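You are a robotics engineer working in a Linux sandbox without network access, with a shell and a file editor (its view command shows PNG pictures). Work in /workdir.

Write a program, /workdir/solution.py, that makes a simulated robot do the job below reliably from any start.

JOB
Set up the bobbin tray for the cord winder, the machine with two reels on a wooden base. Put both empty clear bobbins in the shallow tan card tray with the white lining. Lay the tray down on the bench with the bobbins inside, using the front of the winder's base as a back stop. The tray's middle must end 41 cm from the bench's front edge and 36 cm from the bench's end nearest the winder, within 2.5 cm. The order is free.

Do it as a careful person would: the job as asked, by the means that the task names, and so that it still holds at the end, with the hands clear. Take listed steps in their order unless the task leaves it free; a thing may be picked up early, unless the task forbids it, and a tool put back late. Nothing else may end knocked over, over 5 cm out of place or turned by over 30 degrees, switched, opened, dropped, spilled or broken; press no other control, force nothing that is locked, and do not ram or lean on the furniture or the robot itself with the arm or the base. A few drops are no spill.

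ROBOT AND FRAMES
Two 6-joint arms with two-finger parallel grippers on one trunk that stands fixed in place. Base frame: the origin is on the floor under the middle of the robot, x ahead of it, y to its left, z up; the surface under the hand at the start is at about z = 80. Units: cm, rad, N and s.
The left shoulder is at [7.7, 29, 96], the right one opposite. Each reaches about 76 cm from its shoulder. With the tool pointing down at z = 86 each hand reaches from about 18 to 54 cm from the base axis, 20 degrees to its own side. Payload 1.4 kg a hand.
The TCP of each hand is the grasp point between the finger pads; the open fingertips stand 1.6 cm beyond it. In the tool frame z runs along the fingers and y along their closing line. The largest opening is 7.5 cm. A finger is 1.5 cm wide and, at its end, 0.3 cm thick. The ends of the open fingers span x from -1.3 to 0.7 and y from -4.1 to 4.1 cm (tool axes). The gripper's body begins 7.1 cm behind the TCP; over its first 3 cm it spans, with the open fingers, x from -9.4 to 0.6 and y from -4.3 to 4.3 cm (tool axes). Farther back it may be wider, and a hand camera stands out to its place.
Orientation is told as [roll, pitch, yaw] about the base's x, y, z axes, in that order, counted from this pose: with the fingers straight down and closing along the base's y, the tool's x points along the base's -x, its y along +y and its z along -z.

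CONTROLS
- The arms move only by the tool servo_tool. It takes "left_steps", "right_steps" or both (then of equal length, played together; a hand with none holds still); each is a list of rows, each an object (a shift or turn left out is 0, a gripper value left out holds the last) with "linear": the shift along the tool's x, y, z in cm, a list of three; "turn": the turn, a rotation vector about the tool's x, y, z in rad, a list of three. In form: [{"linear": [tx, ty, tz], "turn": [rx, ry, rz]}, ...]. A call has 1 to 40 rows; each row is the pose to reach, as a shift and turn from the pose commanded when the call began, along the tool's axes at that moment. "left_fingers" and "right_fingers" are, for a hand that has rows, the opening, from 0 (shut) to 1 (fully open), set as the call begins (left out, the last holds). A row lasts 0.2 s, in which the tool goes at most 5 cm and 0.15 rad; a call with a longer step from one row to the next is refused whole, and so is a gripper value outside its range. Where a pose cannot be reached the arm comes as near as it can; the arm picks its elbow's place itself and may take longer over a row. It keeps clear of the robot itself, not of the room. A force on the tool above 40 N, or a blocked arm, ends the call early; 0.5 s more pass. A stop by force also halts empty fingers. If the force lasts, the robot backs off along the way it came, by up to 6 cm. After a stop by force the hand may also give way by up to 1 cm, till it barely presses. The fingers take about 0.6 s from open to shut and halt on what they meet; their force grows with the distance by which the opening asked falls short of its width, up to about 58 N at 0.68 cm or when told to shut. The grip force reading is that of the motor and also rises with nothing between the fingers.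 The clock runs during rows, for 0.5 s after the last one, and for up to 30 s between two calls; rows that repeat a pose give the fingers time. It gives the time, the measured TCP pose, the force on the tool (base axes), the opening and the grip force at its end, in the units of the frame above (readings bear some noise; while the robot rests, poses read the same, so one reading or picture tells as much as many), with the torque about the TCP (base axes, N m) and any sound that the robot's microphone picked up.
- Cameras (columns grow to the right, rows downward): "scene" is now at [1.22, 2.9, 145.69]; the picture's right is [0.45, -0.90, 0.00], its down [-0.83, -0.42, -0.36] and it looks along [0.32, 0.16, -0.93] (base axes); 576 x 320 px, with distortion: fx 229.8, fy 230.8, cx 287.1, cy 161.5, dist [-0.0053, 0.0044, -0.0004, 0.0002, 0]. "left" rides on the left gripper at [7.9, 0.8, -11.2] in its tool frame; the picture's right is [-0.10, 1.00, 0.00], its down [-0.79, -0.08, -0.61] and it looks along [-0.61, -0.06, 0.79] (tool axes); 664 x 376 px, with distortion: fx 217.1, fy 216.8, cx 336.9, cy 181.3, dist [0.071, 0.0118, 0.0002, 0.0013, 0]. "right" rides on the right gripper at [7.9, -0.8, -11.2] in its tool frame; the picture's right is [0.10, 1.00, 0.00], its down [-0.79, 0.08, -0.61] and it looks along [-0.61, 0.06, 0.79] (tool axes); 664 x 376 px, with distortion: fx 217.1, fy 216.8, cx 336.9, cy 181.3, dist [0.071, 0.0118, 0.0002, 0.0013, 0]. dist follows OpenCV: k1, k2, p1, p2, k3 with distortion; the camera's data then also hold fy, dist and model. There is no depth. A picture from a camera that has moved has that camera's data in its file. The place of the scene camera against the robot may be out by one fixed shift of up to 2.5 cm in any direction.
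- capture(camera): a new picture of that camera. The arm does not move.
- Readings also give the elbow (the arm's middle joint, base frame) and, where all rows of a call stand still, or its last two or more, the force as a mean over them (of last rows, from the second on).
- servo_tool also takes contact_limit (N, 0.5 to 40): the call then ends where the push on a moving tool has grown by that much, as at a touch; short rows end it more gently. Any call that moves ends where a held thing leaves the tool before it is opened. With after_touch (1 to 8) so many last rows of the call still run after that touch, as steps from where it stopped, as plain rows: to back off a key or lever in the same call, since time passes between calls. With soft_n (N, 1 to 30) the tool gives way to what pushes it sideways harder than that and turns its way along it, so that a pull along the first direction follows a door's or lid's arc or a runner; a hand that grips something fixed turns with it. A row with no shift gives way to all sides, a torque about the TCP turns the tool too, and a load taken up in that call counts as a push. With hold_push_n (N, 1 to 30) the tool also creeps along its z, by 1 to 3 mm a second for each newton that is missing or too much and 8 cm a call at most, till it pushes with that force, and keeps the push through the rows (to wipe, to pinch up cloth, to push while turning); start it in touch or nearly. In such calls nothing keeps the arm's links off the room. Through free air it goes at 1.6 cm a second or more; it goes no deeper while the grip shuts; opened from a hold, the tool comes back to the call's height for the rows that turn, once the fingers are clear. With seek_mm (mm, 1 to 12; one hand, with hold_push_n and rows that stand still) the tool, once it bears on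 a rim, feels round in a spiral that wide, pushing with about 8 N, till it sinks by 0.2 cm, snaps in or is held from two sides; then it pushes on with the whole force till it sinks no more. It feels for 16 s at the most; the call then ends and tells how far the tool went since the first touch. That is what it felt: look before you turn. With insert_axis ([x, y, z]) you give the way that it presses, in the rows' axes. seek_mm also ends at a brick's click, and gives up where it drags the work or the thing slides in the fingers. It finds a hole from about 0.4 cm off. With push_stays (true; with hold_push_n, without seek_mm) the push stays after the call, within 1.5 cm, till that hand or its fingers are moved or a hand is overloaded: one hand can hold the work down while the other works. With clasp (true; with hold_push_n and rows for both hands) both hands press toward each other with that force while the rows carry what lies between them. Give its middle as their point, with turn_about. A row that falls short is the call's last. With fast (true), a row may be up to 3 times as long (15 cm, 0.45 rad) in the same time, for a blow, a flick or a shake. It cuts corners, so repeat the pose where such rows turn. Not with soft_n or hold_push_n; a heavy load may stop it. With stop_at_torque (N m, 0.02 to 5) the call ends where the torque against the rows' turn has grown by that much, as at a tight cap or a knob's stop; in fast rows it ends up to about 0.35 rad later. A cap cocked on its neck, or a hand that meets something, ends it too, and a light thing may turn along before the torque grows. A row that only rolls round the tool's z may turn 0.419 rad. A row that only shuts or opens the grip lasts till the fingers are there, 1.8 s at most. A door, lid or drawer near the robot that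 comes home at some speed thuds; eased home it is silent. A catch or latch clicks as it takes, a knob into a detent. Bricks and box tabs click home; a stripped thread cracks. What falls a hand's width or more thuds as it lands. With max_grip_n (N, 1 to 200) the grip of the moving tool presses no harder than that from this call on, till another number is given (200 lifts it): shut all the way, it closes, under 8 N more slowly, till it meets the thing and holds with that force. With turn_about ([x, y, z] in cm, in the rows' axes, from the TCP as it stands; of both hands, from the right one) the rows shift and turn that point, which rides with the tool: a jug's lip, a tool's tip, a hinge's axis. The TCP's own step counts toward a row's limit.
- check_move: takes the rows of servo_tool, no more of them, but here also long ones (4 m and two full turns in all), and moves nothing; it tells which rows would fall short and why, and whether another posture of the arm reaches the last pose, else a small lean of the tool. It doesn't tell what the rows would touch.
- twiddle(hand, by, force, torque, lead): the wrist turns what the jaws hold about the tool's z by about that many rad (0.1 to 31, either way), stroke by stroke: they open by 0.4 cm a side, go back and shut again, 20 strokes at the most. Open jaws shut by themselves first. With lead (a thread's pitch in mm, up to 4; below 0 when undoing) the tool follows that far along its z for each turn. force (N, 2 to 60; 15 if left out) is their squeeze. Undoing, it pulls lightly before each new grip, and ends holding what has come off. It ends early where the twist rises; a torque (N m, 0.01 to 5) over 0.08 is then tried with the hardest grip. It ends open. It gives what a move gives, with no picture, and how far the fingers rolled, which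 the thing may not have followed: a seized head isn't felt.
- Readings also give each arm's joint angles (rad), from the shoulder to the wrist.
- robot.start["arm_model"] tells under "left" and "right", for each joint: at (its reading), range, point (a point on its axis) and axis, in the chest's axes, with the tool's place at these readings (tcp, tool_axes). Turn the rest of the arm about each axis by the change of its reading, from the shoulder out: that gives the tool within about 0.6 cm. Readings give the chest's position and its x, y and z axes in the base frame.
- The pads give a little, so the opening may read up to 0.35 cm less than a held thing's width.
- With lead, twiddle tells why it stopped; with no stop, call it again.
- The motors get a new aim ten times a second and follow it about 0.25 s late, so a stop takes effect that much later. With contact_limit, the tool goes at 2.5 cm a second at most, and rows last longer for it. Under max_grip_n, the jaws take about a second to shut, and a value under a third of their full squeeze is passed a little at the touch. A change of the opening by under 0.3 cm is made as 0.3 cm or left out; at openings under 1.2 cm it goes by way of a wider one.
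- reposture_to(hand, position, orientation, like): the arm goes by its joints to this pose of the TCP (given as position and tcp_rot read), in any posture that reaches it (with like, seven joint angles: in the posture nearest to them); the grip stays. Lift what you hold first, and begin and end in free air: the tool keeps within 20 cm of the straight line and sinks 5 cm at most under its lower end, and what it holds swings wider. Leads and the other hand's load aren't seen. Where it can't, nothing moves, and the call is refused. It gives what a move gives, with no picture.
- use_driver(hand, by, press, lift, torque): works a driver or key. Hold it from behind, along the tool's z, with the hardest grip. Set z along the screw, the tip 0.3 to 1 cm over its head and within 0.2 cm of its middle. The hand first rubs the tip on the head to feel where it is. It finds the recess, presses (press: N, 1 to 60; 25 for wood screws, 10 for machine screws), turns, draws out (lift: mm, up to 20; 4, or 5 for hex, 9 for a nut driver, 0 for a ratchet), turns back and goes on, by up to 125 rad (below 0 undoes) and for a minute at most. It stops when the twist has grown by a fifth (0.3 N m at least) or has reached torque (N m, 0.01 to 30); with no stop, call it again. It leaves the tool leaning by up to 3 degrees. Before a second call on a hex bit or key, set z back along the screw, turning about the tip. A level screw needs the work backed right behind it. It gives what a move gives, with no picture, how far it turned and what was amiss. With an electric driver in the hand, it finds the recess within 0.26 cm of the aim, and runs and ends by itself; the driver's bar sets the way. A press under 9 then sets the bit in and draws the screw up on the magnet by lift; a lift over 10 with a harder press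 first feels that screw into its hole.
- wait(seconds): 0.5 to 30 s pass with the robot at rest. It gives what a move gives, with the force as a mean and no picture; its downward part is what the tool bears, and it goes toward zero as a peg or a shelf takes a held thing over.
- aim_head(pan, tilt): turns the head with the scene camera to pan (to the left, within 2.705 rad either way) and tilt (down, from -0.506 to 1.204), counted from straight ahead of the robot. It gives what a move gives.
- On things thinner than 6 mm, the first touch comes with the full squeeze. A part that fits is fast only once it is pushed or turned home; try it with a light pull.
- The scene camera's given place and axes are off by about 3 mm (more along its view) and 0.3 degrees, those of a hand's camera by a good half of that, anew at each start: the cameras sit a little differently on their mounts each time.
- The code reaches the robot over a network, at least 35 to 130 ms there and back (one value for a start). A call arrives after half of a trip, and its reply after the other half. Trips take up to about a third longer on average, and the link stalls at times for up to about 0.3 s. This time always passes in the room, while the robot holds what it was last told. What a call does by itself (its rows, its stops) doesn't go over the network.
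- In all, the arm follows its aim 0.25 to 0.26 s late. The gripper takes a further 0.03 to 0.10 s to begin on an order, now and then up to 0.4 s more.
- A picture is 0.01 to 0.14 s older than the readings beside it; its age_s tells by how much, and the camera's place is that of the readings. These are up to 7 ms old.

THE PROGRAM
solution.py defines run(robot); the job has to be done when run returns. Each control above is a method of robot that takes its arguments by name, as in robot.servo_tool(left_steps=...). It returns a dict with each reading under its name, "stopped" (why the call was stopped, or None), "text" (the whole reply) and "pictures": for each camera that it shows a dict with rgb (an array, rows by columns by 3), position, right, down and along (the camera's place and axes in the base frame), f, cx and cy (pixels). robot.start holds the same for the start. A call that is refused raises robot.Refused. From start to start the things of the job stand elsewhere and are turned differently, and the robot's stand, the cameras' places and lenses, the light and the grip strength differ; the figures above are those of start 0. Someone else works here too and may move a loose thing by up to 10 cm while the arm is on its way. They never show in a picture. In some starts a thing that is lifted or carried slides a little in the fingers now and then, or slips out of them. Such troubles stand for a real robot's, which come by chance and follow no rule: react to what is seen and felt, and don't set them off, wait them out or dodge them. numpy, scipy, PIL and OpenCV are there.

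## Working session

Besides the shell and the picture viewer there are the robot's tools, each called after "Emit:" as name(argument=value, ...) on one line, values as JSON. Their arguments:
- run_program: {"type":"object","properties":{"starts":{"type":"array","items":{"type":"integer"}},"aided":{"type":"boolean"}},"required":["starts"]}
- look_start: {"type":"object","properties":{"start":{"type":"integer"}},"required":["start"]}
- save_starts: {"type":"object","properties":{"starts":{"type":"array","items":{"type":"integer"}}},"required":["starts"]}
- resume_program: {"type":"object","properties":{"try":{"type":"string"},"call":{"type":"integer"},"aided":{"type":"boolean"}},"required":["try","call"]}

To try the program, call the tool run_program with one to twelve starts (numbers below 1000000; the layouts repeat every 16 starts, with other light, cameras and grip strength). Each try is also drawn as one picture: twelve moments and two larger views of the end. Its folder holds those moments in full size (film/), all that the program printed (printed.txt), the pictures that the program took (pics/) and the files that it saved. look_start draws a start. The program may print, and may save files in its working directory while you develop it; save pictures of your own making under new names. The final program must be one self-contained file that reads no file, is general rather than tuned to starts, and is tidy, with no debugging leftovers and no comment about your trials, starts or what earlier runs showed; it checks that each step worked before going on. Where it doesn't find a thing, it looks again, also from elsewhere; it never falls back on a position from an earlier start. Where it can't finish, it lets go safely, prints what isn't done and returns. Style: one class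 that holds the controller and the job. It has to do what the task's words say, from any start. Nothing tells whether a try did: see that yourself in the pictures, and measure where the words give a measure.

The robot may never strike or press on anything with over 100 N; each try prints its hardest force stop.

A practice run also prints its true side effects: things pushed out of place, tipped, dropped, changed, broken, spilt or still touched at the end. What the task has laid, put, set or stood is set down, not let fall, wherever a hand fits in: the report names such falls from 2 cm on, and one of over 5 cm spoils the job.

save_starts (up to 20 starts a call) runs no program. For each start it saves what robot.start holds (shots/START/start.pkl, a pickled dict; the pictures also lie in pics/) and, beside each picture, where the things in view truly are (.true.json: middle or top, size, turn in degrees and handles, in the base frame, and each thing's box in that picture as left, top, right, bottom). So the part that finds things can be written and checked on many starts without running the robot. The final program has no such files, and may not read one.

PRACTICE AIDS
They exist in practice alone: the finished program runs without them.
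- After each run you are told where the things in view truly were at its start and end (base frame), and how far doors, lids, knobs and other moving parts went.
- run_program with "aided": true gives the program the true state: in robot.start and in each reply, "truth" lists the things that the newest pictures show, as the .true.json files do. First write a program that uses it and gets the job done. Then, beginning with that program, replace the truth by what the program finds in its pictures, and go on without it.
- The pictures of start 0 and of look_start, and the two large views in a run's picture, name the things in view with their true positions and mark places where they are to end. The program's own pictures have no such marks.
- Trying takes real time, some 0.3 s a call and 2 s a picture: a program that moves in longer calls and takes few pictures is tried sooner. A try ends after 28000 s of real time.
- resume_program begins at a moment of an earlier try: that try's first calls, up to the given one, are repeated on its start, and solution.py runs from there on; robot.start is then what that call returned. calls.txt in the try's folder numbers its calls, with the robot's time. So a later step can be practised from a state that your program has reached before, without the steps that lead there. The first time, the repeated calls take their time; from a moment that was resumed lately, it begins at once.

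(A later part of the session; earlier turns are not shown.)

Emit:
run_program(starts=[1010,1015,1018,1019,1022,1026,1031,1034,1030,1020,1017,1047])

```text
start 1010: the program ran to its end; ended at 187 s after 149 calls; force stops 0; side effects: none; picture: runs/031_start1010/film.png
truly, at the start (base frame, cm): empty bobbin middle [50.6, -16.3, 82.2], turned 1.0 degrees; kraft sample tray top [42.3, -4.2, 80.2], turned -90.0 degrees; empty bobbin middle [49.1, 20.6, 82.2], turned 74.0 degrees; kraft sample tray middle [42.3, -4.2, 81.9], turned -90.0 degrees; packing bench middle [73.8, -60.0, 40.0], turned -90.0 degrees; order card middle [40.0, -50.0, 80.0], turned -90.0 degrees; calculator middle [38.0, 30.0, 81.0], turned -96.0 degrees; marker pen middle [42.0, -70.0, 80.9], turned -90.0 degrees; wrapped lilac spool middle [57.7, -40.9, 81.4], turned 174.0 degrees; rubber stamp middle [50.0, 33.0, 83.9], turned -82.0 degrees; wrapped coral spool middle [58.8, -36.4, 81.4], turned 72.0 degrees; wrapped dusky rose spool middle [59.9, -54.2, 81.5], turned -17.0 degrees; clear pack of orange cord middle [63.7, -43.6, 81.5], turned -90.0 degrees; wrapped plum spool middle [64.6, -55.4, 81.5], turned -111.0 degrees; wrapped ivory spool middle [60.4, -25.7, 81.4], turned 46.0 degrees; wrapped striped spool middle [60.7, -66.8, 81.3], turned -106.0 degrees
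truly, at the end (base frame, cm): empty bobbin middle [68.7, 0.8, 82.5], turned 3.0 degrees; kraft sample tray top [70.1, 3.7, 80.2], turned -91.0 degrees; empty bobbin middle [69.5, 6.1, 82.5], turned 61.0 degrees; kraft sample tray middle [70.1, 3.7, 81.9], turned -91.0 degrees; packing bench middle [73.8, -60.0, 40.0], turned -90.0 degrees; calculator middle [38.0, 30.0, 81.0], turned -96.0 degrees; order card middle [40.0, -50.0, 80.0], turned -90.0 degrees; rubber stamp middle [50.0, 33.0, 83.9], turned -82.0 degrees; wrapped lilac spool middle [57.7, -40.9, 81.4], turned 174.0 degrees; wrapped coral spool middle [58.8, -36.4, 81.4], turned 72.0 degrees; bead jar lid middle [64.0, 33.0, 88.9], turned -80.0 degrees; wrapped ivory spool middle [60.4, -25.7, 81.4], turned 46.0 degrees; bead jar middle [64.0, 33.0, 84.6], turned -80.0 degrees; marker pen middle [42.0, -70.0, 80.9], turned -90.0 degrees; blossom twin pack middle [63.5, -31.1, 81.4], turned -52.0 degrees; wrapped dusky rose spool middle [59.9, -54.2, 81.5], turned -17.0 degrees
truly, parts that move: winder crank turns from 0 (shut) to 360 (open) degrees: 0 at the start, 0 to 0 on the way, 0 at the end; supply reel crank turns from 0 (shut) to 360 (open) degrees: 0 at the start, 0 to 0 on the way, 0 at the end
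Setback: no bobbin is where one was expected.
Done: both bobbins are in the tray, 1.1 cm from the asked place.

start 1015: the program ran to its end; ended at 165 s after 121 calls; force stops 0; side effects: none; picture: runs/031_start1015/film.png
truly, at the start (base frame, cm): empty bobbin middle [50.1, -10.7, 82.2], turned -5.0 degrees; kraft sample tray top [42.7, 2.6, 80.2], turned -90.0 degrees; empty bobbin middle [47.6, 17.3, 82.2], turned -177.0 degrees; kraft sample tray middle [42.7, 2.6, 81.9], turned -90.0 degrees; packing bench middle [73.8, -60.0, 40.0], turned -90.0 degrees; order card middle [40.0, -50.0, 80.0], turned -90.0 degrees; calculator middle [38.0, 30.0, 81.0], turned -96.0 degrees; rubber stamp middle [50.0, 33.0, 83.9], turned -82.0 degrees; marker pen middle [42.0, -70.0, 80.9], turned -90.0 degrees; wrapped lilac spool middle [57.7, -40.9, 81.4], turned 174.0 degrees; wrapped coral spool middle [58.8, -36.4, 81.4], turned 72.0 degrees; wrapped dusky rose spool middle [59.9, -54.2, 81.5], turned -17.0 degrees; bead jar lid middle [64.0, 33.0, 88.9], turned -80.0 degrees; clear pack of orange cord middle [63.7, -43.6, 81.5], turned -90.0 degrees; bead jar middle [64.0, 33.0, 84.6], turned -80.0 degrees; wrapped ivory spool middle [60.4, -25.7, 81.4], turned 46.0 degrees
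truly, at the end (base frame, cm): empty bobbin middle [69.6, 1.9, 82.5], turned -26.0 degrees; kraft sample tray top [70.1, 4.5, 80.2], turned -91.0 degrees; empty bobbin middle [70.1, 8.0, 82.5], turned -168.0 degrees; kraft sample tray middle [70.1, 4.5, 81.9], turned -91.0 degrees; packing bench middle [73.8, -60.0, 40.0], turned -90.0 degrees; calculator middle [38.0, 30.0, 81.0], turned -96.0 degrees; order card middle [40.0, -50.0, 80.0], turned -90.0 degrees; rubber stamp middle [50.0, 33.0, 83.9], turned -82.0 degrees; wrapped lilac spool middle [57.7, -40.9, 81.4], turned 174.0 degrees; wrapped coral spool middle [58.8, -36.4, 81.4], turned 72.0 degrees; bead jar lid middle [64.0, 33.0, 88.9], turned -80.0 degrees; bead jar middle [64.0, 33.0, 84.6], turned -80.0 degrees; marker pen middle [42.0, -70.0, 80.9], turned -90.0 degrees; wrapped ivory spool middle [60.4, -25.7, 81.4], turned 46.0 degrees; wrapped dusky rose spool middle [59.9, -54.2, 81.5], turned -17.0 degrees; blossom twin pack middle [63.5, -31.1, 81.4], turned -52.0 degrees
truly, parts that move: counter reset button slides from 0 (shut) to 2 (open) mm: -0 at the start, -0 to -0 on the way, -0 at the end; winder crank turns from 0 (shut) to 360 (open) degrees: 0 at the start, 0 to 0 on the way, 0 at the end; supply reel crank turns from 0 (shut) to 360 (open) degrees: 0 at the start, 0 to 0 on the way, 0 at the end
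Done: both bobbins are in the tray, 1.2 cm from the asked place.

start 1018: the program ran to its end; ended at 238 s after 213 calls; force stops 0; side effects: none; picture: runs/031_start1018/film.png
truly, at the start (base frame, cm): empty bobbin middle [40.8, -22.6, 82.2], turned -104.0 degrees; kraft sample tray top [32.9, -6.9, 80.2], turned -90.0 degrees; empty bobbin middle [41.1, 9.1, 82.2], turned 93.0 degrees; kraft sample tray middle [32.9, -6.9, 81.9], turned -90.0 degrees; packing bench middle [63.8, -70.0, 40.0], turned -90.0 degrees; calculator middle [28.0, 20.0, 81.0], turned -96.0 degrees; rubber stamp middle [40.0, 23.0, 83.9], turned -82.0 degrees; blue cord cone middle [55.5, -30.0, 86.2], turned -90.0 degrees; wrapped ivory spool middle [50.4, -35.7, 81.4], turned 46.0 degrees; blossom twin pack middle [53.5, -41.1, 81.4], turned -52.0 degrees; bead jar lid middle [54.0, 23.0, 88.9], turned -80.0 degrees; wrapped coral spool middle [48.8, -46.4, 81.4], turned 72.0 degrees; bead jar middle [54.0, 23.0, 84.6], turned -80.0 degrees; wrapped lilac spool middle [47.7, -50.9, 81.4], turned 174.0 degrees; camel twin pack middle [60.9, -40.3, 81.4], turned -52.0 degrees; rose twin pack middle [61.9, -41.9, 84.3], turned -167.0 degrees
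truly, at the end (base frame, cm): empty bobbin middle [60.0, -10.7, 82.5], turned -114.0 degrees; kraft sample tray top [60.2, -6.7, 80.2], turned -90.0 degrees; empty bobbin middle [59.8, -3.9, 82.5], turned 113.0 degrees; kraft sample tray middle [60.2, -6.7, 81.9], turned -90.0 degrees; packing bench middle [63.8, -70.0, 40.0], turned -90.0 degrees; calculator middle [28.0, 20.0, 81.0], turned -96.0 degrees; rubber stamp middle [40.0, 23.0, 83.9], turned -82.0 degrees; order card middle [30.0, -60.0, 80.0], turned -90.0 degrees; wrapped coral spool middle [48.8, -46.4, 81.4], turned 72.0 degrees; wrapped ivory spool middle [50.4, -35.7, 81.4], turned 46.0 degrees; wrapped lilac spool middle [47.7, -50.9, 81.4], turned 174.0 degrees; bead jar lid middle [54.0, 23.0, 88.9], turned -80.0 degrees; blossom twin pack middle [53.5, -41.1, 81.4], turned -52.0 degrees; blue cord cone middle [55.5, -30.0, 86.2], turned -90.0 degrees; bead jar middle [54.0, 23.0, 84.6], turned -80.0 degrees; clear pack of orange cord middle [53.7, -53.6, 81.5], turned -90.0 degrees
truly, parts that move: counter reset button slides from 0 (shut) to 2 (open) mm: -0 at the start, -0 to -0 on the way, -0 at the end; supply reel crank turns from 0 (shut) to 360 (open) degrees: 0 at the start, 0 to 0 on the way, 0 at the end; winder crank turns from 0 (shut) to 360 (open) degrees: 0 at the start, 0 to 0 on the way, 0 at the end
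Setback: no bobbin is where one was expected.
Done: both bobbins are in the tray, 0.7 cm from the asked place.

start 1019: the program ran to its end; ended at 196 s after 163 calls; force stops 0; side effects: none; picture: runs/031_start1019/film.png
truly, at the start (base frame, cm): empty bobbin middle [41.2, -22.8, 82.2], turned -74.0 degrees; kraft sample tray top [33.6, -1.6, 80.2], turned -90.0 degrees; empty bobbin middle [39.0, 14.2, 82.2], turned -14.0 degrees; kraft sample tray middle [33.6, -1.6, 81.9], turned -90.0 degrees; packing bench middle [63.8, -60.0, 40.0], turned -90.0 degrees; order card middle [30.0, -50.0, 80.0], turned -90.0 degrees; calculator middle [28.0, 30.0, 81.0], turned -96.0 degrees; rubber stamp middle [40.0, 33.0, 83.9], turned -82.0 degrees; wrapped lilac spool middle [47.7, -40.9, 81.4], turned 174.0 degrees; marker pen middle [32.0, -70.0, 80.9], turned -90.0 degrees; wrapped dusky rose spool middle [49.9, -54.2, 81.5], turned -17.0 degrees; wrapped coral spool middle [48.8, -36.4, 81.4], turned 72.0 degrees; bead jar lid middle [54.0, 33.0, 88.9], turned -80.0 degrees; clear pack of orange cord middle [53.7, -43.6, 81.5], turned -90.0 degrees; bead jar middle [54.0, 33.0, 84.6], turned -80.0 degrees; wrapped plum spool middle [54.6, -55.4, 81.5], turned -111.0 degrees
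truly, at the end (base frame, cm): empty bobbin middle [59.9, 1.6, 82.5], turned -84.0 degrees; kraft sample tray top [60.1, 4.3, 80.2], turned -91.0 degrees; empty bobbin middle [60.1, 7.3, 82.5], turned 95.0 degrees; kraft sample tray middle [60.1, 4.3, 81.9], turned -91.0 degrees; packing bench middle [63.8, -60.0, 40.0], turned -90.0 degrees; calculator middle [28.0, 30.0, 81.0], turned -96.0 degrees; rubber stamp middle [40.0, 33.0, 83.9], turned -82.0 degrees; order card middle [30.0, -50.0, 80.0], turned -90.0 degrees; wrapped lilac spool middle [47.7, -40.9, 81.4], turned 174.0 degrees; wrapped coral spool middle [48.8, -36.4, 81.4], turned 72.0 degrees; bead jar lid middle [54.0, 33.0, 88.9], turned -80.0 degrees; wrapped ivory spool middle [50.4, -25.7, 81.4], turned 46.0 degrees; bead jar middle [54.0, 33.0, 84.6], turned -80.0 degrees; blossom twin pack middle [53.5, -31.1, 81.4], turned -52.0 degrees; clear pack of orange cord middle [53.7, -43.6, 81.5], turned -90.0 degrees; wrapped dusky rose spool middle [49.9, -54.2, 81.5], turned -17.0 degrees
truly, parts that move: winder crank turns from 0 (shut) to 360 (open) degrees: 0 at the start, 0 to 0 on the way, 0 at the end; counter reset button slides from 0 (shut) to 2 (open) mm: -0 at the start, -0 to -0 on the way, -0 at the end; supply reel crank turns from 0 (shut) to 360 (open) degrees: 0 at the start, 0 to 0 on the way, 0 at the end
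Done: both bobbins are in the tray, 1.0 cm from the asked place.

start 1022: the program ran to its end; ended at 161 s after 134 calls; force stops 0; side effects: none; picture: runs/031_start1022/film.png
truly, at the start (base frame, cm): empty bobbin middle [48.9, -13.9, 82.2], turned -42.0 degrees; kraft sample tray top [42.7, 0.4, 80.2], turned -90.0 degrees; kraft sample tray middle [42.7, 0.4, 81.9], turned -90.0 degrees; packing bench middle [68.8, -60.0, 40.0], turned -90.0 degrees; order card middle [35.0, -50.0, 80.0], turned -90.0 degrees; calculator middle [33.0, 30.0, 81.0], turned -96.0 degrees; rubber stamp middle [45.0, 33.0, 83.9], turned -82.0 degrees; wrapped lilac spool middle [52.7, -40.9, 81.4], turned 174.0 degrees; wrapped coral spool middle [53.8, -36.4, 81.4], turned 72.0 degrees; marker pen middle [37.0, -70.0, 80.9], turned -90.0 degrees; wrapped dusky rose spool middle [54.9, -54.2, 81.5], turned -17.0 degrees; bead jar lid middle [59.0, 33.0, 88.9], turned -80.0 degrees; clear pack of orange cord middle [58.7, -43.6, 81.5], turned -90.0 degrees; bead jar middle [59.0, 33.0, 84.6], turned -80.0 degrees; wrapped ivory spool middle [55.4, -25.7, 81.4], turned 46.0 degrees; blossom twin pack middle [58.5, -31.1, 81.4], turned -52.0 degrees
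truly, at the end (base frame, cm): empty bobbin middle [64.8, 0.9, 82.5], turned -53.0 degrees; kraft sample tray top [65.0, 3.7, 80.2], turned -90.0 degrees; empty bobbin middle [65.1, 6.2, 82.5], turned -13.0 degrees; kraft sample tray middle [65.1, 3.7, 81.9], turned -90.0 degrees; packing bench middle [68.8, -60.0, 40.0], turned -90.0 degrees; calculator middle [33.0, 30.0, 81.0], turned -96.0 degrees; order card middle [35.0, -50.0, 80.0], turned -90.0 degrees; rubber stamp middle [45.0, 33.0, 83.9], turned -82.0 degrees; wrapped lilac spool middle [52.7, -40.9, 81.4], turned 174.0 degrees; wrapped coral spool middle [53.8, -36.4, 81.4], turned 72.0 degrees; bead jar lid middle [59.0, 33.0, 88.9], turned -80.0 degrees; wrapped ivory spool middle [55.4, -25.7, 81.4], turned 46.0 degrees; bead jar middle [59.0, 33.0, 84.6], turned -80.0 degrees; blossom twin pack middle [58.5, -31.1, 81.4], turned -52.0 degrees; clear pack of orange cord middle [58.7, -43.6, 81.5], turned -90.0 degrees; wrapped dusky rose spool middle [54.9, -54.2, 81.5], turned -17.0 degrees
truly, parts that move: winder crank turns from 0 (shut) to 360 (open) degrees: 0 at the start, 0 to 0 on the way, 0 at the end; supply reel crank turns from 0 (shut) to 360 (open) degrees: 0 at the start, 0 to 0 on the way, 0 at the end; counter reset button slides from 0 (shut) to 2 (open) mm: -0 at the start, -0 to -0 on the way, -0 at the end
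Done: both bobbins are in the tray, 0.6 cm from the asked place.

start 1026: the program ran to its end; ended at 166 s after 125 calls; force stops 0; side effects: none; picture: runs/031_start1026/film.png
truly, at the start (base frame, cm): empty bobbin middle [50.6, -16.3, 82.2], turned 1.0 degrees; kraft sample tray top [42.3, -4.2, 80.2], turned -90.0 degrees; empty bobbin middle [49.1, 20.6, 82.2], turned 74.0 degrees; kraft sample tray middle [42.3, -4.2, 81.9], turned -90.0 degrees; packing bench middle [73.8, -60.0, 40.0], turned -90.0 degrees; order card middle [40.0, -50.0, 80.0], turned -90.0 degrees; calculator middle [38.0, 30.0, 81.0], turned -96.0 degrees; rubber stamp middle [50.0, 33.0, 83.9], turned -82.0 degrees; marker pen middle [42.0, -70.0, 80.9], turned -90.0 degrees; wrapped lilac spool middle [57.7, -40.9, 81.4], turned 174.0 degrees; wrapped coral spool middle [58.8, -36.4, 81.4], turned 72.0 degrees; wrapped dusky rose spool middle [59.9, -54.2, 81.5], turned -17.0 degrees; bead jar lid middle [64.0, 33.0, 88.9], turned -80.0 degrees; bead jar middle [64.0, 33.0, 84.6], turned -80.0 degrees; clear pack of orange cord middle [63.7, -43.6, 81.5], turned -90.0 degrees; wrapped plum spool middle [64.6, -55.4, 81.5], turned -111.0 degrees
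truly, at the end (base frame, cm): empty bobbin middle [69.9, 0.0, 82.5], turned -11.0 degrees; kraft sample tray top [70.0, 3.3, 80.2], turned -91.0 degrees; empty bobbin middle [69.6, 5.4, 82.5], turned 63.0 degrees; kraft sample tray middle [70.1, 3.3, 81.9], turned -91.0 degrees; packing bench middle [73.8, -60.0, 40.0], turned -90.0 degrees; calculator middle [38.0, 30.0, 81.0], turned -96.0 degrees; order card middle [40.0, -50.0, 80.0], turned -90.0 degrees; rubber stamp middle [50.0, 33.0, 83.9], turned -82.0 degrees; wrapped lilac spool middle [57.7, -40.9, 81.4], turned 174.0 degrees; wrapped coral spool middle [58.8, -36.4, 81.4], turned 72.0 degrees; bead jar lid middle [64.0, 33.0, 88.9], turned -80.0 degrees; marker pen middle [42.0, -70.0, 80.9], turned -90.0 degrees; bead jar middle [64.0, 33.0, 84.6], turned -80.0 degrees; wrapped ivory spool middle [60.4, -25.7, 81.4], turned 46.0 degrees; wrapped dusky rose spool middle [59.9, -54.2, 81.5], turned -17.0 degrees; clear pack of orange cord middle [63.7, -43.6, 81.5], turned -90.0 degrees
truly, parts that move: winder crank turns from 0 (shut) to 360 (open) degrees: 0 at the start, 0 to 0 on the way, 0 at the end; counter reset button slides from 0 (shut) to 2 (open) mm: -0 at the start, -0 to -0 on the way, -0 at the end; supply reel crank turns from 0 (shut) to 360 (open) degrees: 0 at the start, 0 to 0 on the way, 0 at the end
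Done: both bobbins are in the tray, 1.1 cm from the asked place.

start 1031: the program ran to its end; ended at 184 s after 139 calls; force stops 0; side effects: none; picture: runs/031_start1031/film.png
truly, at the start (base frame, cm): empty bobbin middle [50.1, -10.7, 82.2], turned -5.0 degrees; kraft sample tray top [42.7, 2.6, 80.2], turned -90.0 degrees; empty bobbin middle [47.6, 17.3, 82.2], turned -177.0 degrees; kraft sample tray middle [42.7, 2.6, 81.9], turned -90.0 degrees; packing bench middle [73.8, -60.0, 40.0], turned -90.0 degrees; order card middle [40.0, -50.0, 80.0], turned -90.0 degrees; calculator middle [38.0, 30.0, 81.0], turned -96.0 degrees; rubber stamp middle [50.0, 33.0, 83.9], turned -82.0 degrees; marker pen middle [42.0, -70.0, 80.9], turned -90.0 degrees; wrapped lilac spool middle [57.7, -40.8, 81.4], turned 174.0 degrees; wrapped coral spool middle [58.8, -36.4, 81.4], turned 72.0 degrees; wrapped dusky rose spool middle [59.9, -54.2, 81.5], turned -17.0 degrees; bead jar lid middle [64.0, 33.0, 88.9], turned -80.0 degrees; clear pack of orange cord middle [63.7, -43.6, 81.5], turned -90.0 degrees; bead jar middle [64.0, 33.0, 84.6], turned -80.0 degrees; wrapped ivory spool middle [60.4, -25.6, 81.4], turned 46.0 degrees
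truly, at the end (base frame, cm): empty bobbin middle [70.2, 1.7, 82.5], turned -26.0 degrees; kraft sample tray top [70.0, 4.6, 80.2], turned -91.0 degrees; empty bobbin middle [69.6, 7.1, 82.5], turned -168.0 degrees; kraft sample tray middle [70.0, 4.6, 81.9], turned -91.0 degrees; packing bench middle [73.8, -60.0, 40.0], turned -90.0 degrees; calculator middle [38.0, 30.0, 81.0], turned -96.0 degrees; order card middle [40.0, -50.0, 80.0], turned -90.0 degrees; rubber stamp middle [50.0, 33.0, 83.9], turned -82.0 degrees; wrapped lilac spool middle [57.7, -40.8, 81.4], turned 174.0 degrees; wrapped coral spool middle [58.8, -36.4, 81.4], turned 72.0 degrees; bead jar lid middle [64.0, 33.0, 88.9], turned -80.0 degrees; marker pen middle [42.0, -70.0, 80.9], turned -90.0 degrees; bead jar middle [64.0, 33.0, 84.6], turned -80.0 degrees; wrapped dusky rose spool middle [59.9, -54.2, 81.5], turned -17.0 degrees; wrapped ivory spool middle [60.4, -25.6, 81.4], turned 46.0 degrees; clear pack of orange cord middle [63.7, -43.6, 81.5], turned -90.0 degrees
truly, parts that move: counter reset button slides from 0 (shut) to 2 (open) mm: -0 at the start, -0 to -0 on the way, -0 at the end; winder crank turns from 0 (shut) to 360 (open) degrees: 0 at the start, 0 to 0 on the way, 0 at the end; supply reel crank turns from 0 (shut) to 360 (open) degrees: 0 at the start, 0 to 0 on the way, 0 at the end
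Done: both bobbins are in the tray, 1.0 cm from the asked place.

start 1034: the program ran to its end; ended at 191 s after 187 calls; force stops 0; side effects: none; picture: runs/031_start1034/film.png
truly, at the start (base frame, cm): empty bobbin middle [40.8, -22.6, 82.2], turned -104.0 degrees; kraft sample tray top [32.9, -6.9, 80.2], turned -90.0 degrees; empty bobbin middle [41.1, 9.1, 82.2], turned 93.0 degrees; kraft sample tray middle [32.9, -6.9, 81.9], turned -90.0 degrees; packing bench middle [63.8, -70.0, 40.0], turned -90.0 degrees; calculator middle [28.0, 20.0, 81.0], turned -96.0 degrees; rubber stamp middle [40.0, 23.0, 83.9], turned -82.0 degrees; blue cord cone middle [55.5, -30.0, 86.2], turned -90.0 degrees; bead jar lid middle [54.0, 23.0, 88.9], turned -80.0 degrees; wrapped ivory spool middle [50.4, -35.7, 81.4], turned 46.0 degrees; bead jar middle [54.0, 23.0, 84.6], turned -80.0 degrees; blossom twin pack middle [53.5, -41.1, 81.4], turned -52.0 degrees; wrapped coral spool middle [48.8, -46.4, 81.4], turned 72.0 degrees; winder crank middle [71.1, -10.5, 92.8], turned to 0.0 degrees (shut 0.0, open 360.0); wrapped lilac spool middle [47.7, -50.9, 81.4], turned 174.0 degrees; camel twin pack middle [60.9, -40.3, 81.4], turned -52.0 degrees
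truly, at the end (base frame, cm): empty bobbin middle [60.1, -9.8, 82.5], turned -114.0 degrees; kraft sample tray top [60.2, -7.0, 80.2], turned -90.0 degrees; empty bobbin middle [60.0, -4.4, 82.5], turned 93.0 degrees; kraft sample tray middle [60.2, -7.0, 81.9], turned -90.0 degrees; packing bench middle [63.8, -70.0, 40.0], turned -90.0 degrees; calculator middle [28.0, 20.0, 81.0], turned -96.0 degrees; rubber stamp middle [40.0, 23.0, 83.9], turned -82.0 degrees; order card middle [30.0, -60.0, 80.0], turned -90.0 degrees; wrapped coral spool middle [48.8, -46.4, 81.4], turned 72.0 degrees; wrapped lilac spool middle [47.7, -50.9, 81.4], turned 174.0 degrees; wrapped ivory spool middle [50.4, -35.7, 81.4], turned 46.0 degrees; blossom twin pack middle [53.5, -41.1, 81.4], turned -52.0 degrees; bead jar lid middle [54.0, 23.0, 88.9], turned -80.0 degrees; blue cord cone middle [55.5, -30.0, 86.2], turned -90.0 degrees; bead jar middle [54.0, 23.0, 84.6], turned -80.0 degrees; clear pack of orange cord middle [53.7, -53.6, 81.5], turned -90.0 degrees
truly, parts that move: winder crank turns from 0 (shut) to 360 (open) degrees: 0 at the start, 0 to 0 on the way, 0 at the end; supply reel crank turns from 0 (shut) to 360 (open) degrees: 0 at the start, 0 to 0 on the way, 0 at the end; counter reset button slides from 0 (shut) to 2 (open) mm: -0 at the start, -0 to -0 on the way, -0 at the end
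Done: both bobbins are in the tray, 0.8 cm from the asked place.

start 1030: the program ran to its end; ended at 161 s after 124 calls; force stops 0; side effects: none; picture: runs/031_start1030/film.png
truly, at the start (base frame, cm): empty bobbin middle [44.5, -27.4, 82.2], turned 108.0 degrees; kraft sample tray top [35.2, -9.7, 80.2], turned -90.0 degrees; empty bobbin middle [47.0, -0.6, 82.2], turned -28.0 degrees; kraft sample tray middle [35.2, -9.7, 81.9], turned -90.0 degrees; packing bench middle [63.8, -70.0, 40.0], turned -90.0 degrees; calculator middle [28.0, 20.0, 81.0], turned -96.0 degrees; blue cord cone middle [55.5, -30.0, 86.2], turned -90.0 degrees; rubber stamp middle [40.0, 23.0, 83.9], turned -82.0 degrees; wrapped ivory spool middle [50.4, -35.7, 81.4], turned 46.0 degrees; blossom twin pack middle [53.5, -41.1, 81.4], turned -52.0 degrees; bead jar lid middle [54.0, 23.0, 88.9], turned -80.0 degrees; wrapped coral spool middle [48.8, -46.4, 81.4], turned 72.0 degrees; bead jar middle [54.0, 23.0, 84.6], turned -80.0 degrees; wrapped lilac spool middle [47.7, -50.9, 81.4], turned 174.0 degrees; camel twin pack middle [60.9, -40.3, 81.4], turned -52.0 degrees; rose twin pack middle [61.9, -41.9, 84.3], turned -167.0 degrees
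truly, at the end (base frame, cm): empty bobbin middle [56.6, -10.3, 82.5], turned 90.0 degrees; kraft sample tray top [59.8, -5.9, 80.2], turned -92.0 degrees; empty bobbin middle [58.9, -2.9, 82.5], turned -64.0 degrees; kraft sample tray middle [59.9, -5.9, 81.9], turned -92.0 degrees; packing bench middle [63.8, -70.0, 40.0], turned -90.0 degrees; calculator middle [28.0, 20.0, 81.0], turned -96.0 degrees; rubber stamp middle [40.0, 23.0, 83.9], turned -82.0 degrees; order card middle [30.0, -60.0, 80.0], turned -90.0 degrees; wrapped ivory spool middle [50.4, -35.7, 81.4], turned 46.0 degrees; wrapped coral spool middle [48.8, -46.4, 81.4], turned 72.0 degrees; wrapped lilac spool middle [47.7, -50.9, 81.4], turned 174.0 degrees; bead jar lid middle [54.0, 23.0, 88.9], turned -80.0 degrees; blossom twin pack middle [53.5, -41.1, 81.4], turned -52.0 degrees; blue cord cone middle [55.5, -30.0, 86.2], turned -90.0 degrees; bead jar middle [54.0, 23.0, 84.6], turned -80.0 degrees; clear pack of orange cord middle [53.7, -53.6, 81.5], turned -90.0 degrees
truly, parts that move: winder crank turns from 0 (shut) to 360 (open) degrees: 0 at the start, 0 to 0 on the way, 0 at the end; counter reset button slides from 0 (shut) to 2 (open) mm: -0 at the start, -0 to -0 on the way, -0 at the end; supply reel crank turns from 0 (shut) to 360 (open) degrees: 0 at the start, 0 to 0 on the way, 0 at the end
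Done: both bobbins are in the tray, 1.0 cm from the asked place.

start 1020: the program ran to its end; ended at 174 s after 144 calls; force stops 0; side effects: none; picture: runs/031_start1020/film.png
truly, at the start (base frame, cm): empty bobbin middle [45.3, -30.8, 82.2], turned 86.0 degrees; kraft sample tray top [38.5, -13.7, 80.2], turned -90.0 degrees; empty bobbin middle [48.8, 6.5, 82.2], turned -68.0 degrees; kraft sample tray middle [38.5, -13.7, 81.9], turned -90.0 degrees; packing bench middle [68.8, -70.0, 40.0], turned -90.0 degrees; calculator middle [33.0, 20.0, 81.0], turned -96.0 degrees; order card middle [35.0, -60.0, 80.0], turned -90.0 degrees; rubber stamp middle [45.0, 23.0, 83.9], turned -82.0 degrees; wrapped lilac spool middle [52.7, -50.9, 81.4], turned 174.0 degrees; wrapped coral spool middle [53.8, -46.4, 81.4], turned 72.0 degrees; bead jar lid middle [59.0, 23.0, 88.9], turned -80.0 degrees; marker pen middle [37.0, -80.0, 80.9], turned -90.0 degrees; bead jar middle [59.0, 23.0, 84.6], turned -80.0 degrees; wrapped dusky rose spool middle [54.9, -64.2, 81.5], turned -17.0 degrees; wrapped ivory spool middle [55.4, -35.7, 81.4], turned 46.0 degrees; clear pack of orange cord middle [58.7, -53.6, 81.5], turned -90.0 degrees
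truly, at the end (base frame, cm): empty bobbin middle [64.9, -9.2, 82.5], turned 56.0 degrees; kraft sample tray top [65.0, -6.1, 80.2], turned -89.0 degrees; empty bobbin middle [64.5, -2.3, 82.5], turned -67.0 degrees; kraft sample tray middle [65.0, -6.1, 81.9], turned -89.0 degrees; packing bench middle [68.8, -70.0, 40.0], turned -90.0 degrees; calculator middle [33.0, 20.0, 81.0], turned -96.0 degrees; rubber stamp middle [45.0, 23.0, 83.9], turned -82.0 degrees; order card middle [35.0, -60.0, 80.0], turned -90.0 degrees; wrapped coral spool middle [53.8, -46.4, 81.4], turned 72.0 degrees; wrapped lilac spool middle [52.7, -50.9, 81.4], turned 174.0 degrees; wrapped ivory spool middle [55.4, -35.7, 81.4], turned 46.0 degrees; bead jar lid middle [59.0, 23.0, 88.9], turned -80.0 degrees; blossom twin pack middle [58.5, -41.1, 81.4], turned -52.0 degrees; blue cord cone middle [60.5, -30.0, 86.2], turned -90.0 degrees; bead jar middle [59.0, 23.0, 84.6], turned -80.0 degrees; clear pack of orange cord middle [58.7, -53.6, 81.5], turned -90.0 degrees
truly, parts that move: counter reset button slides from 0 (shut) to 2 (open) mm: -0 at the start, -0 to -0 on the way, -0 at the end; supply reel crank turns from 0 (shut) to 360 (open) degrees: 0 at the start, 0 to 0 on the way, 0 at the end; winder crank turns from 0 (shut) to 360 (open) degrees: 0 at the start, 0 to 0 on the way, 0 at the end
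Setback: no bobbin is where one was expected.
Done: both bobbins are in the tray, 0.9 cm from the asked place.

start 1017: the program ran to its end; ended at 181 s after 146 calls; force stops 0; side effects: none; picture: runs/031_start1017/film.png
truly, at the start (base frame, cm): empty bobbin middle [45.3, -13.6, 82.2], turned 141.0 degrees; kraft sample tray top [38.3, -1.4, 80.2], turned -90.0 degrees; empty bobbin middle [43.4, 13.6, 82.2], turned -54.0 degrees; kraft sample tray middle [38.3, -1.4, 81.9], turned -90.0 degrees; packing bench middle [68.8, -65.0, 40.0], turned -90.0 degrees; calculator middle [33.0, 25.0, 81.0], turned -96.0 degrees; order card middle [35.0, -55.0, 80.0], turned -90.0 degrees; rubber stamp middle [45.0, 28.0, 83.9], turned -82.0 degrees; wrapped lilac spool middle [52.7, -45.9, 81.4], turned 174.0 degrees; wrapped coral spool middle [53.8, -41.4, 81.4], turned 72.0 degrees; marker pen middle [37.0, -75.0, 80.9], turned -90.0 degrees; bead jar middle [59.0, 28.0, 84.6], turned -80.0 degrees; wrapped dusky rose spool middle [54.9, -59.2, 81.5], turned -17.0 degrees; clear pack of orange cord middle [58.7, -48.6, 81.5], turned -90.0 degrees; wrapped ivory spool middle [55.4, -30.7, 81.4], turned 46.0 degrees; blossom twin pack middle [58.5, -36.1, 81.4], turned -52.0 degrees
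truly, at the end (base frame, cm): empty bobbin middle [64.9, -4.2, 82.5], turned 122.0 degrees; kraft sample tray top [65.1, -1.4, 80.2], turned -90.0 degrees; empty bobbin middle [64.7, 1.2, 82.5], turned -43.0 degrees; kraft sample tray middle [65.2, -1.4, 81.9], turned -90.0 degrees; packing bench middle [68.8, -65.0, 40.0], turned -90.0 degrees; calculator middle [33.0, 25.0, 81.0], turned -96.0 degrees; order card middle [35.0, -55.0, 80.0], turned -90.0 degrees; rubber stamp middle [45.0, 28.0, 83.9], turned -82.0 degrees; wrapped lilac spool middle [52.7, -45.9, 81.4], turned 174.0 degrees; wrapped coral spool middle [53.8, -41.4, 81.4], turned 72.0 degrees; wrapped ivory spool middle [55.4, -30.7, 81.4], turned 46.0 degrees; bead jar lid middle [59.0, 28.0, 88.9], turned -80.0 degrees; blossom twin pack middle [58.5, -36.1, 81.4], turned -52.0 degrees; bead jar middle [59.0, 28.0, 84.6], turned -80.0 degrees; clear pack of orange cord middle [58.7, -48.6, 81.5], turned -90.0 degrees; blue cord cone middle [60.5, -25.0, 86.2], turned -90.0 degrees
truly, parts that move: counter reset button slides from 0 (shut) to 2 (open) mm: -0 at the start, -0 to -0 on the way, -0 at the end; winder crank turns from 0 (shut) to 360 (open) degrees: 0 at the start, 0 to 0 on the way, 0 at the end; supply reel crank turns from 0 (shut) to 360 (open) degrees: 0 at the start, 0 to 0 on the way, 0 at the end
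Setback: no bobbin is where one was expected.
Done: both bobbins are in the tray, 1.2 cm from the asked place.

start 1047: the program ran to its end; ended at 156 s after 122 calls; force stops 0; side effects: none; picture: runs/031_start1047/film.png
truly, at the start (base frame, cm): empty bobbin middle [50.1, -10.7, 82.2], turned -5.0 degrees; kraft sample tray top [42.7, 2.6, 80.2], turned -90.0 degrees; empty bobbin middle [47.6, 17.3, 82.2], turned -177.0 degrees; kraft sample tray middle [42.7, 2.6, 81.9], turned -90.0 degrees; packing bench middle [73.8, -60.0, 40.0], turned -90.0 degrees; order card middle [40.0, -50.0, 80.0], turned -90.0 degrees; calculator middle [38.0, 30.0, 81.0], turned -96.0 degrees; marker pen middle [42.0, -70.0, 80.9], turned -90.0 degrees; wrapped lilac spool middle [57.7, -40.9, 81.4], turned 174.0 degrees; wrapped coral spool middle [58.8, -36.4, 81.4], turned 72.0 degrees; rubber stamp middle [50.0, 33.0, 83.9], turned -82.0 degrees; wrapped dusky rose spool middle [59.9, -54.2, 81.5], turned -17.0 degrees; clear pack of orange cord middle [63.7, -43.6, 81.5], turned -90.0 degrees; wrapped ivory spool middle [60.4, -25.7, 81.4], turned 46.0 degrees; wrapped plum spool middle [64.6, -55.4, 81.5], turned -111.0 degrees; blossom twin pack middle [63.5, -31.1, 81.4], turned -52.0 degrees
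truly, at the end (base frame, cm): empty bobbin middle [69.9, 1.4, 82.5], turned -25.0 degrees; kraft sample tray top [70.1, 4.6, 80.2], turned -90.0 degrees; empty bobbin middle [70.1, 7.2, 82.5], turned -167.0 degrees; kraft sample tray middle [70.2, 4.6, 81.9], turned -90.0 degrees; packing bench middle [73.8, -60.0, 40.0], turned -90.0 degrees; calculator middle [38.0, 30.0, 81.0], turned -96.0 degrees; order card middle [40.0, -50.0, 80.0], turned -90.0 degrees; rubber stamp middle [50.0, 33.0, 83.9], turned -82.0 degrees; wrapped lilac spool middle [57.7, -40.9, 81.4], turned 174.0 degrees; wrapped coral spool middle [58.8, -36.4, 81.4], turned 72.0 degrees; bead jar lid middle [64.0, 33.0, 88.9], turned -80.0 degrees; marker pen middle [42.0, -70.0, 80.9], turned -90.0 degrees; bead jar middle [64.0, 33.0, 84.6], turned -80.0 degrees; wrapped ivory spool middle [60.4, -25.7, 81.4], turned 46.0 degrees; wrapped dusky rose spool middle [59.9, -54.2, 81.5], turned -17.0 degrees; clear pack of orange cord middle [63.7, -43.6, 81.5], turned -90.0 degrees
truly, parts that move: counter reset button slides from 0 (shut) to 2 (open) mm: -0 at the start, -0 to -0 on the way, -0 at the end; winder crank turns from 0 (shut) to 360 (open) degrees: 0 at the start, 0 to 0 on the way, 0 at the end; supply reel crank turns from 0 (shut) to 360 (open) degrees: 0 at the start, 0 to 0 on the way, 0 at the end; left cone cupboard door turns from 0 (shut) to 108 (open) degrees: 0 at the start, 0 to 0 on the way, 0 at the end
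Done: both bobbins are in the tray, 1.3 cm from the asked place.
```

```bash
cd /workdir && cmp solution.py dev/solution_026.py && echo SAME && python3 -m py_compile solution.py && wc -l solution.py && grep -nE "open\(|pickle|truth|imwrite|\.save\(" solution.py | head; grep -nE "^class |^def " solution.py
```

```text
SAME
1095 solution.py
68:def frame(place=(0, 0, 0), axes=np.eye(3)):
74:def turn(axes, *angles):
78:def pointing(pitch, yaw):
83:def place_of(pose):
87:def yaw_of(pose):
91:def pitch_of(pose):
95:def difference(a, b):
101:def offset_by(pose, offset):
106:def at_height(pose, z):
110:def on_bench(pose):
114:def backed_off(pose, z):
119:def shifted(pose, by):
123:def carry_over(pose, points):
127:def wrapped(angle, period=360):
131:def rectangle(half, z):
135:def rings(radius, apart):
141:def finger_corners(gap, side):
147:def make_view(picture, correction, tool=None, gap=0.0):
185:def over_commonest(image, where):
192:def project(view, points):
205:def ground_of(view, z):
211:def read_at(view, image, points, outside=0.0):
217:def from_above(view, image, z, outside=0.0):
222:def blur_within(image, mask, sigma):
228:def disc(radius):
232:def peaks_of(image, above, apart):
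238:def fit(model, seen, values, prior, spread, step, rounds):
255:def tray_depths(view, tray, rays):
271:def tray_tint(view, tray, rays, blur, tints):
276:def fit_tray(view, guess, rise, tilt):
302:def tray_guesses(view):
318:def find_tray(view, rise, tilt, expected=None):
328:def height_of_middle(lying):
332:def bobbin_pose(place, yaw, lying):
337:def width_of(bobbin):
342:def draw_bobbin(view, pose, corner, shape, blur):
363:def fit_bobbin(view, backdrop, unhidden, place, yaw, lying, rise):
400:def tray_backdrop(view, tray):
404:def beyond_walls(tray, points):
410:def find_bobbins(view, tray, rise, near=np.array([30.0, 0.0]), within=55.0):
442:def find_bobbins_inside(view, tray):
490:def find_edge(view, start, heading, length):
512:def find_winder(view, tray):
525:def find_goal(view, tray):
545:def clutter_heights(view):
552:def height_at(heights, points):
557:def within_of(place, radius):
563:def gripper_points(gap):
569:def crowding(heights, pose, points):
577:def solve_arm(model, pose):
602:class Setback(Exception):
606:class BobbinTrayJob:
1094:def run(robot):
```

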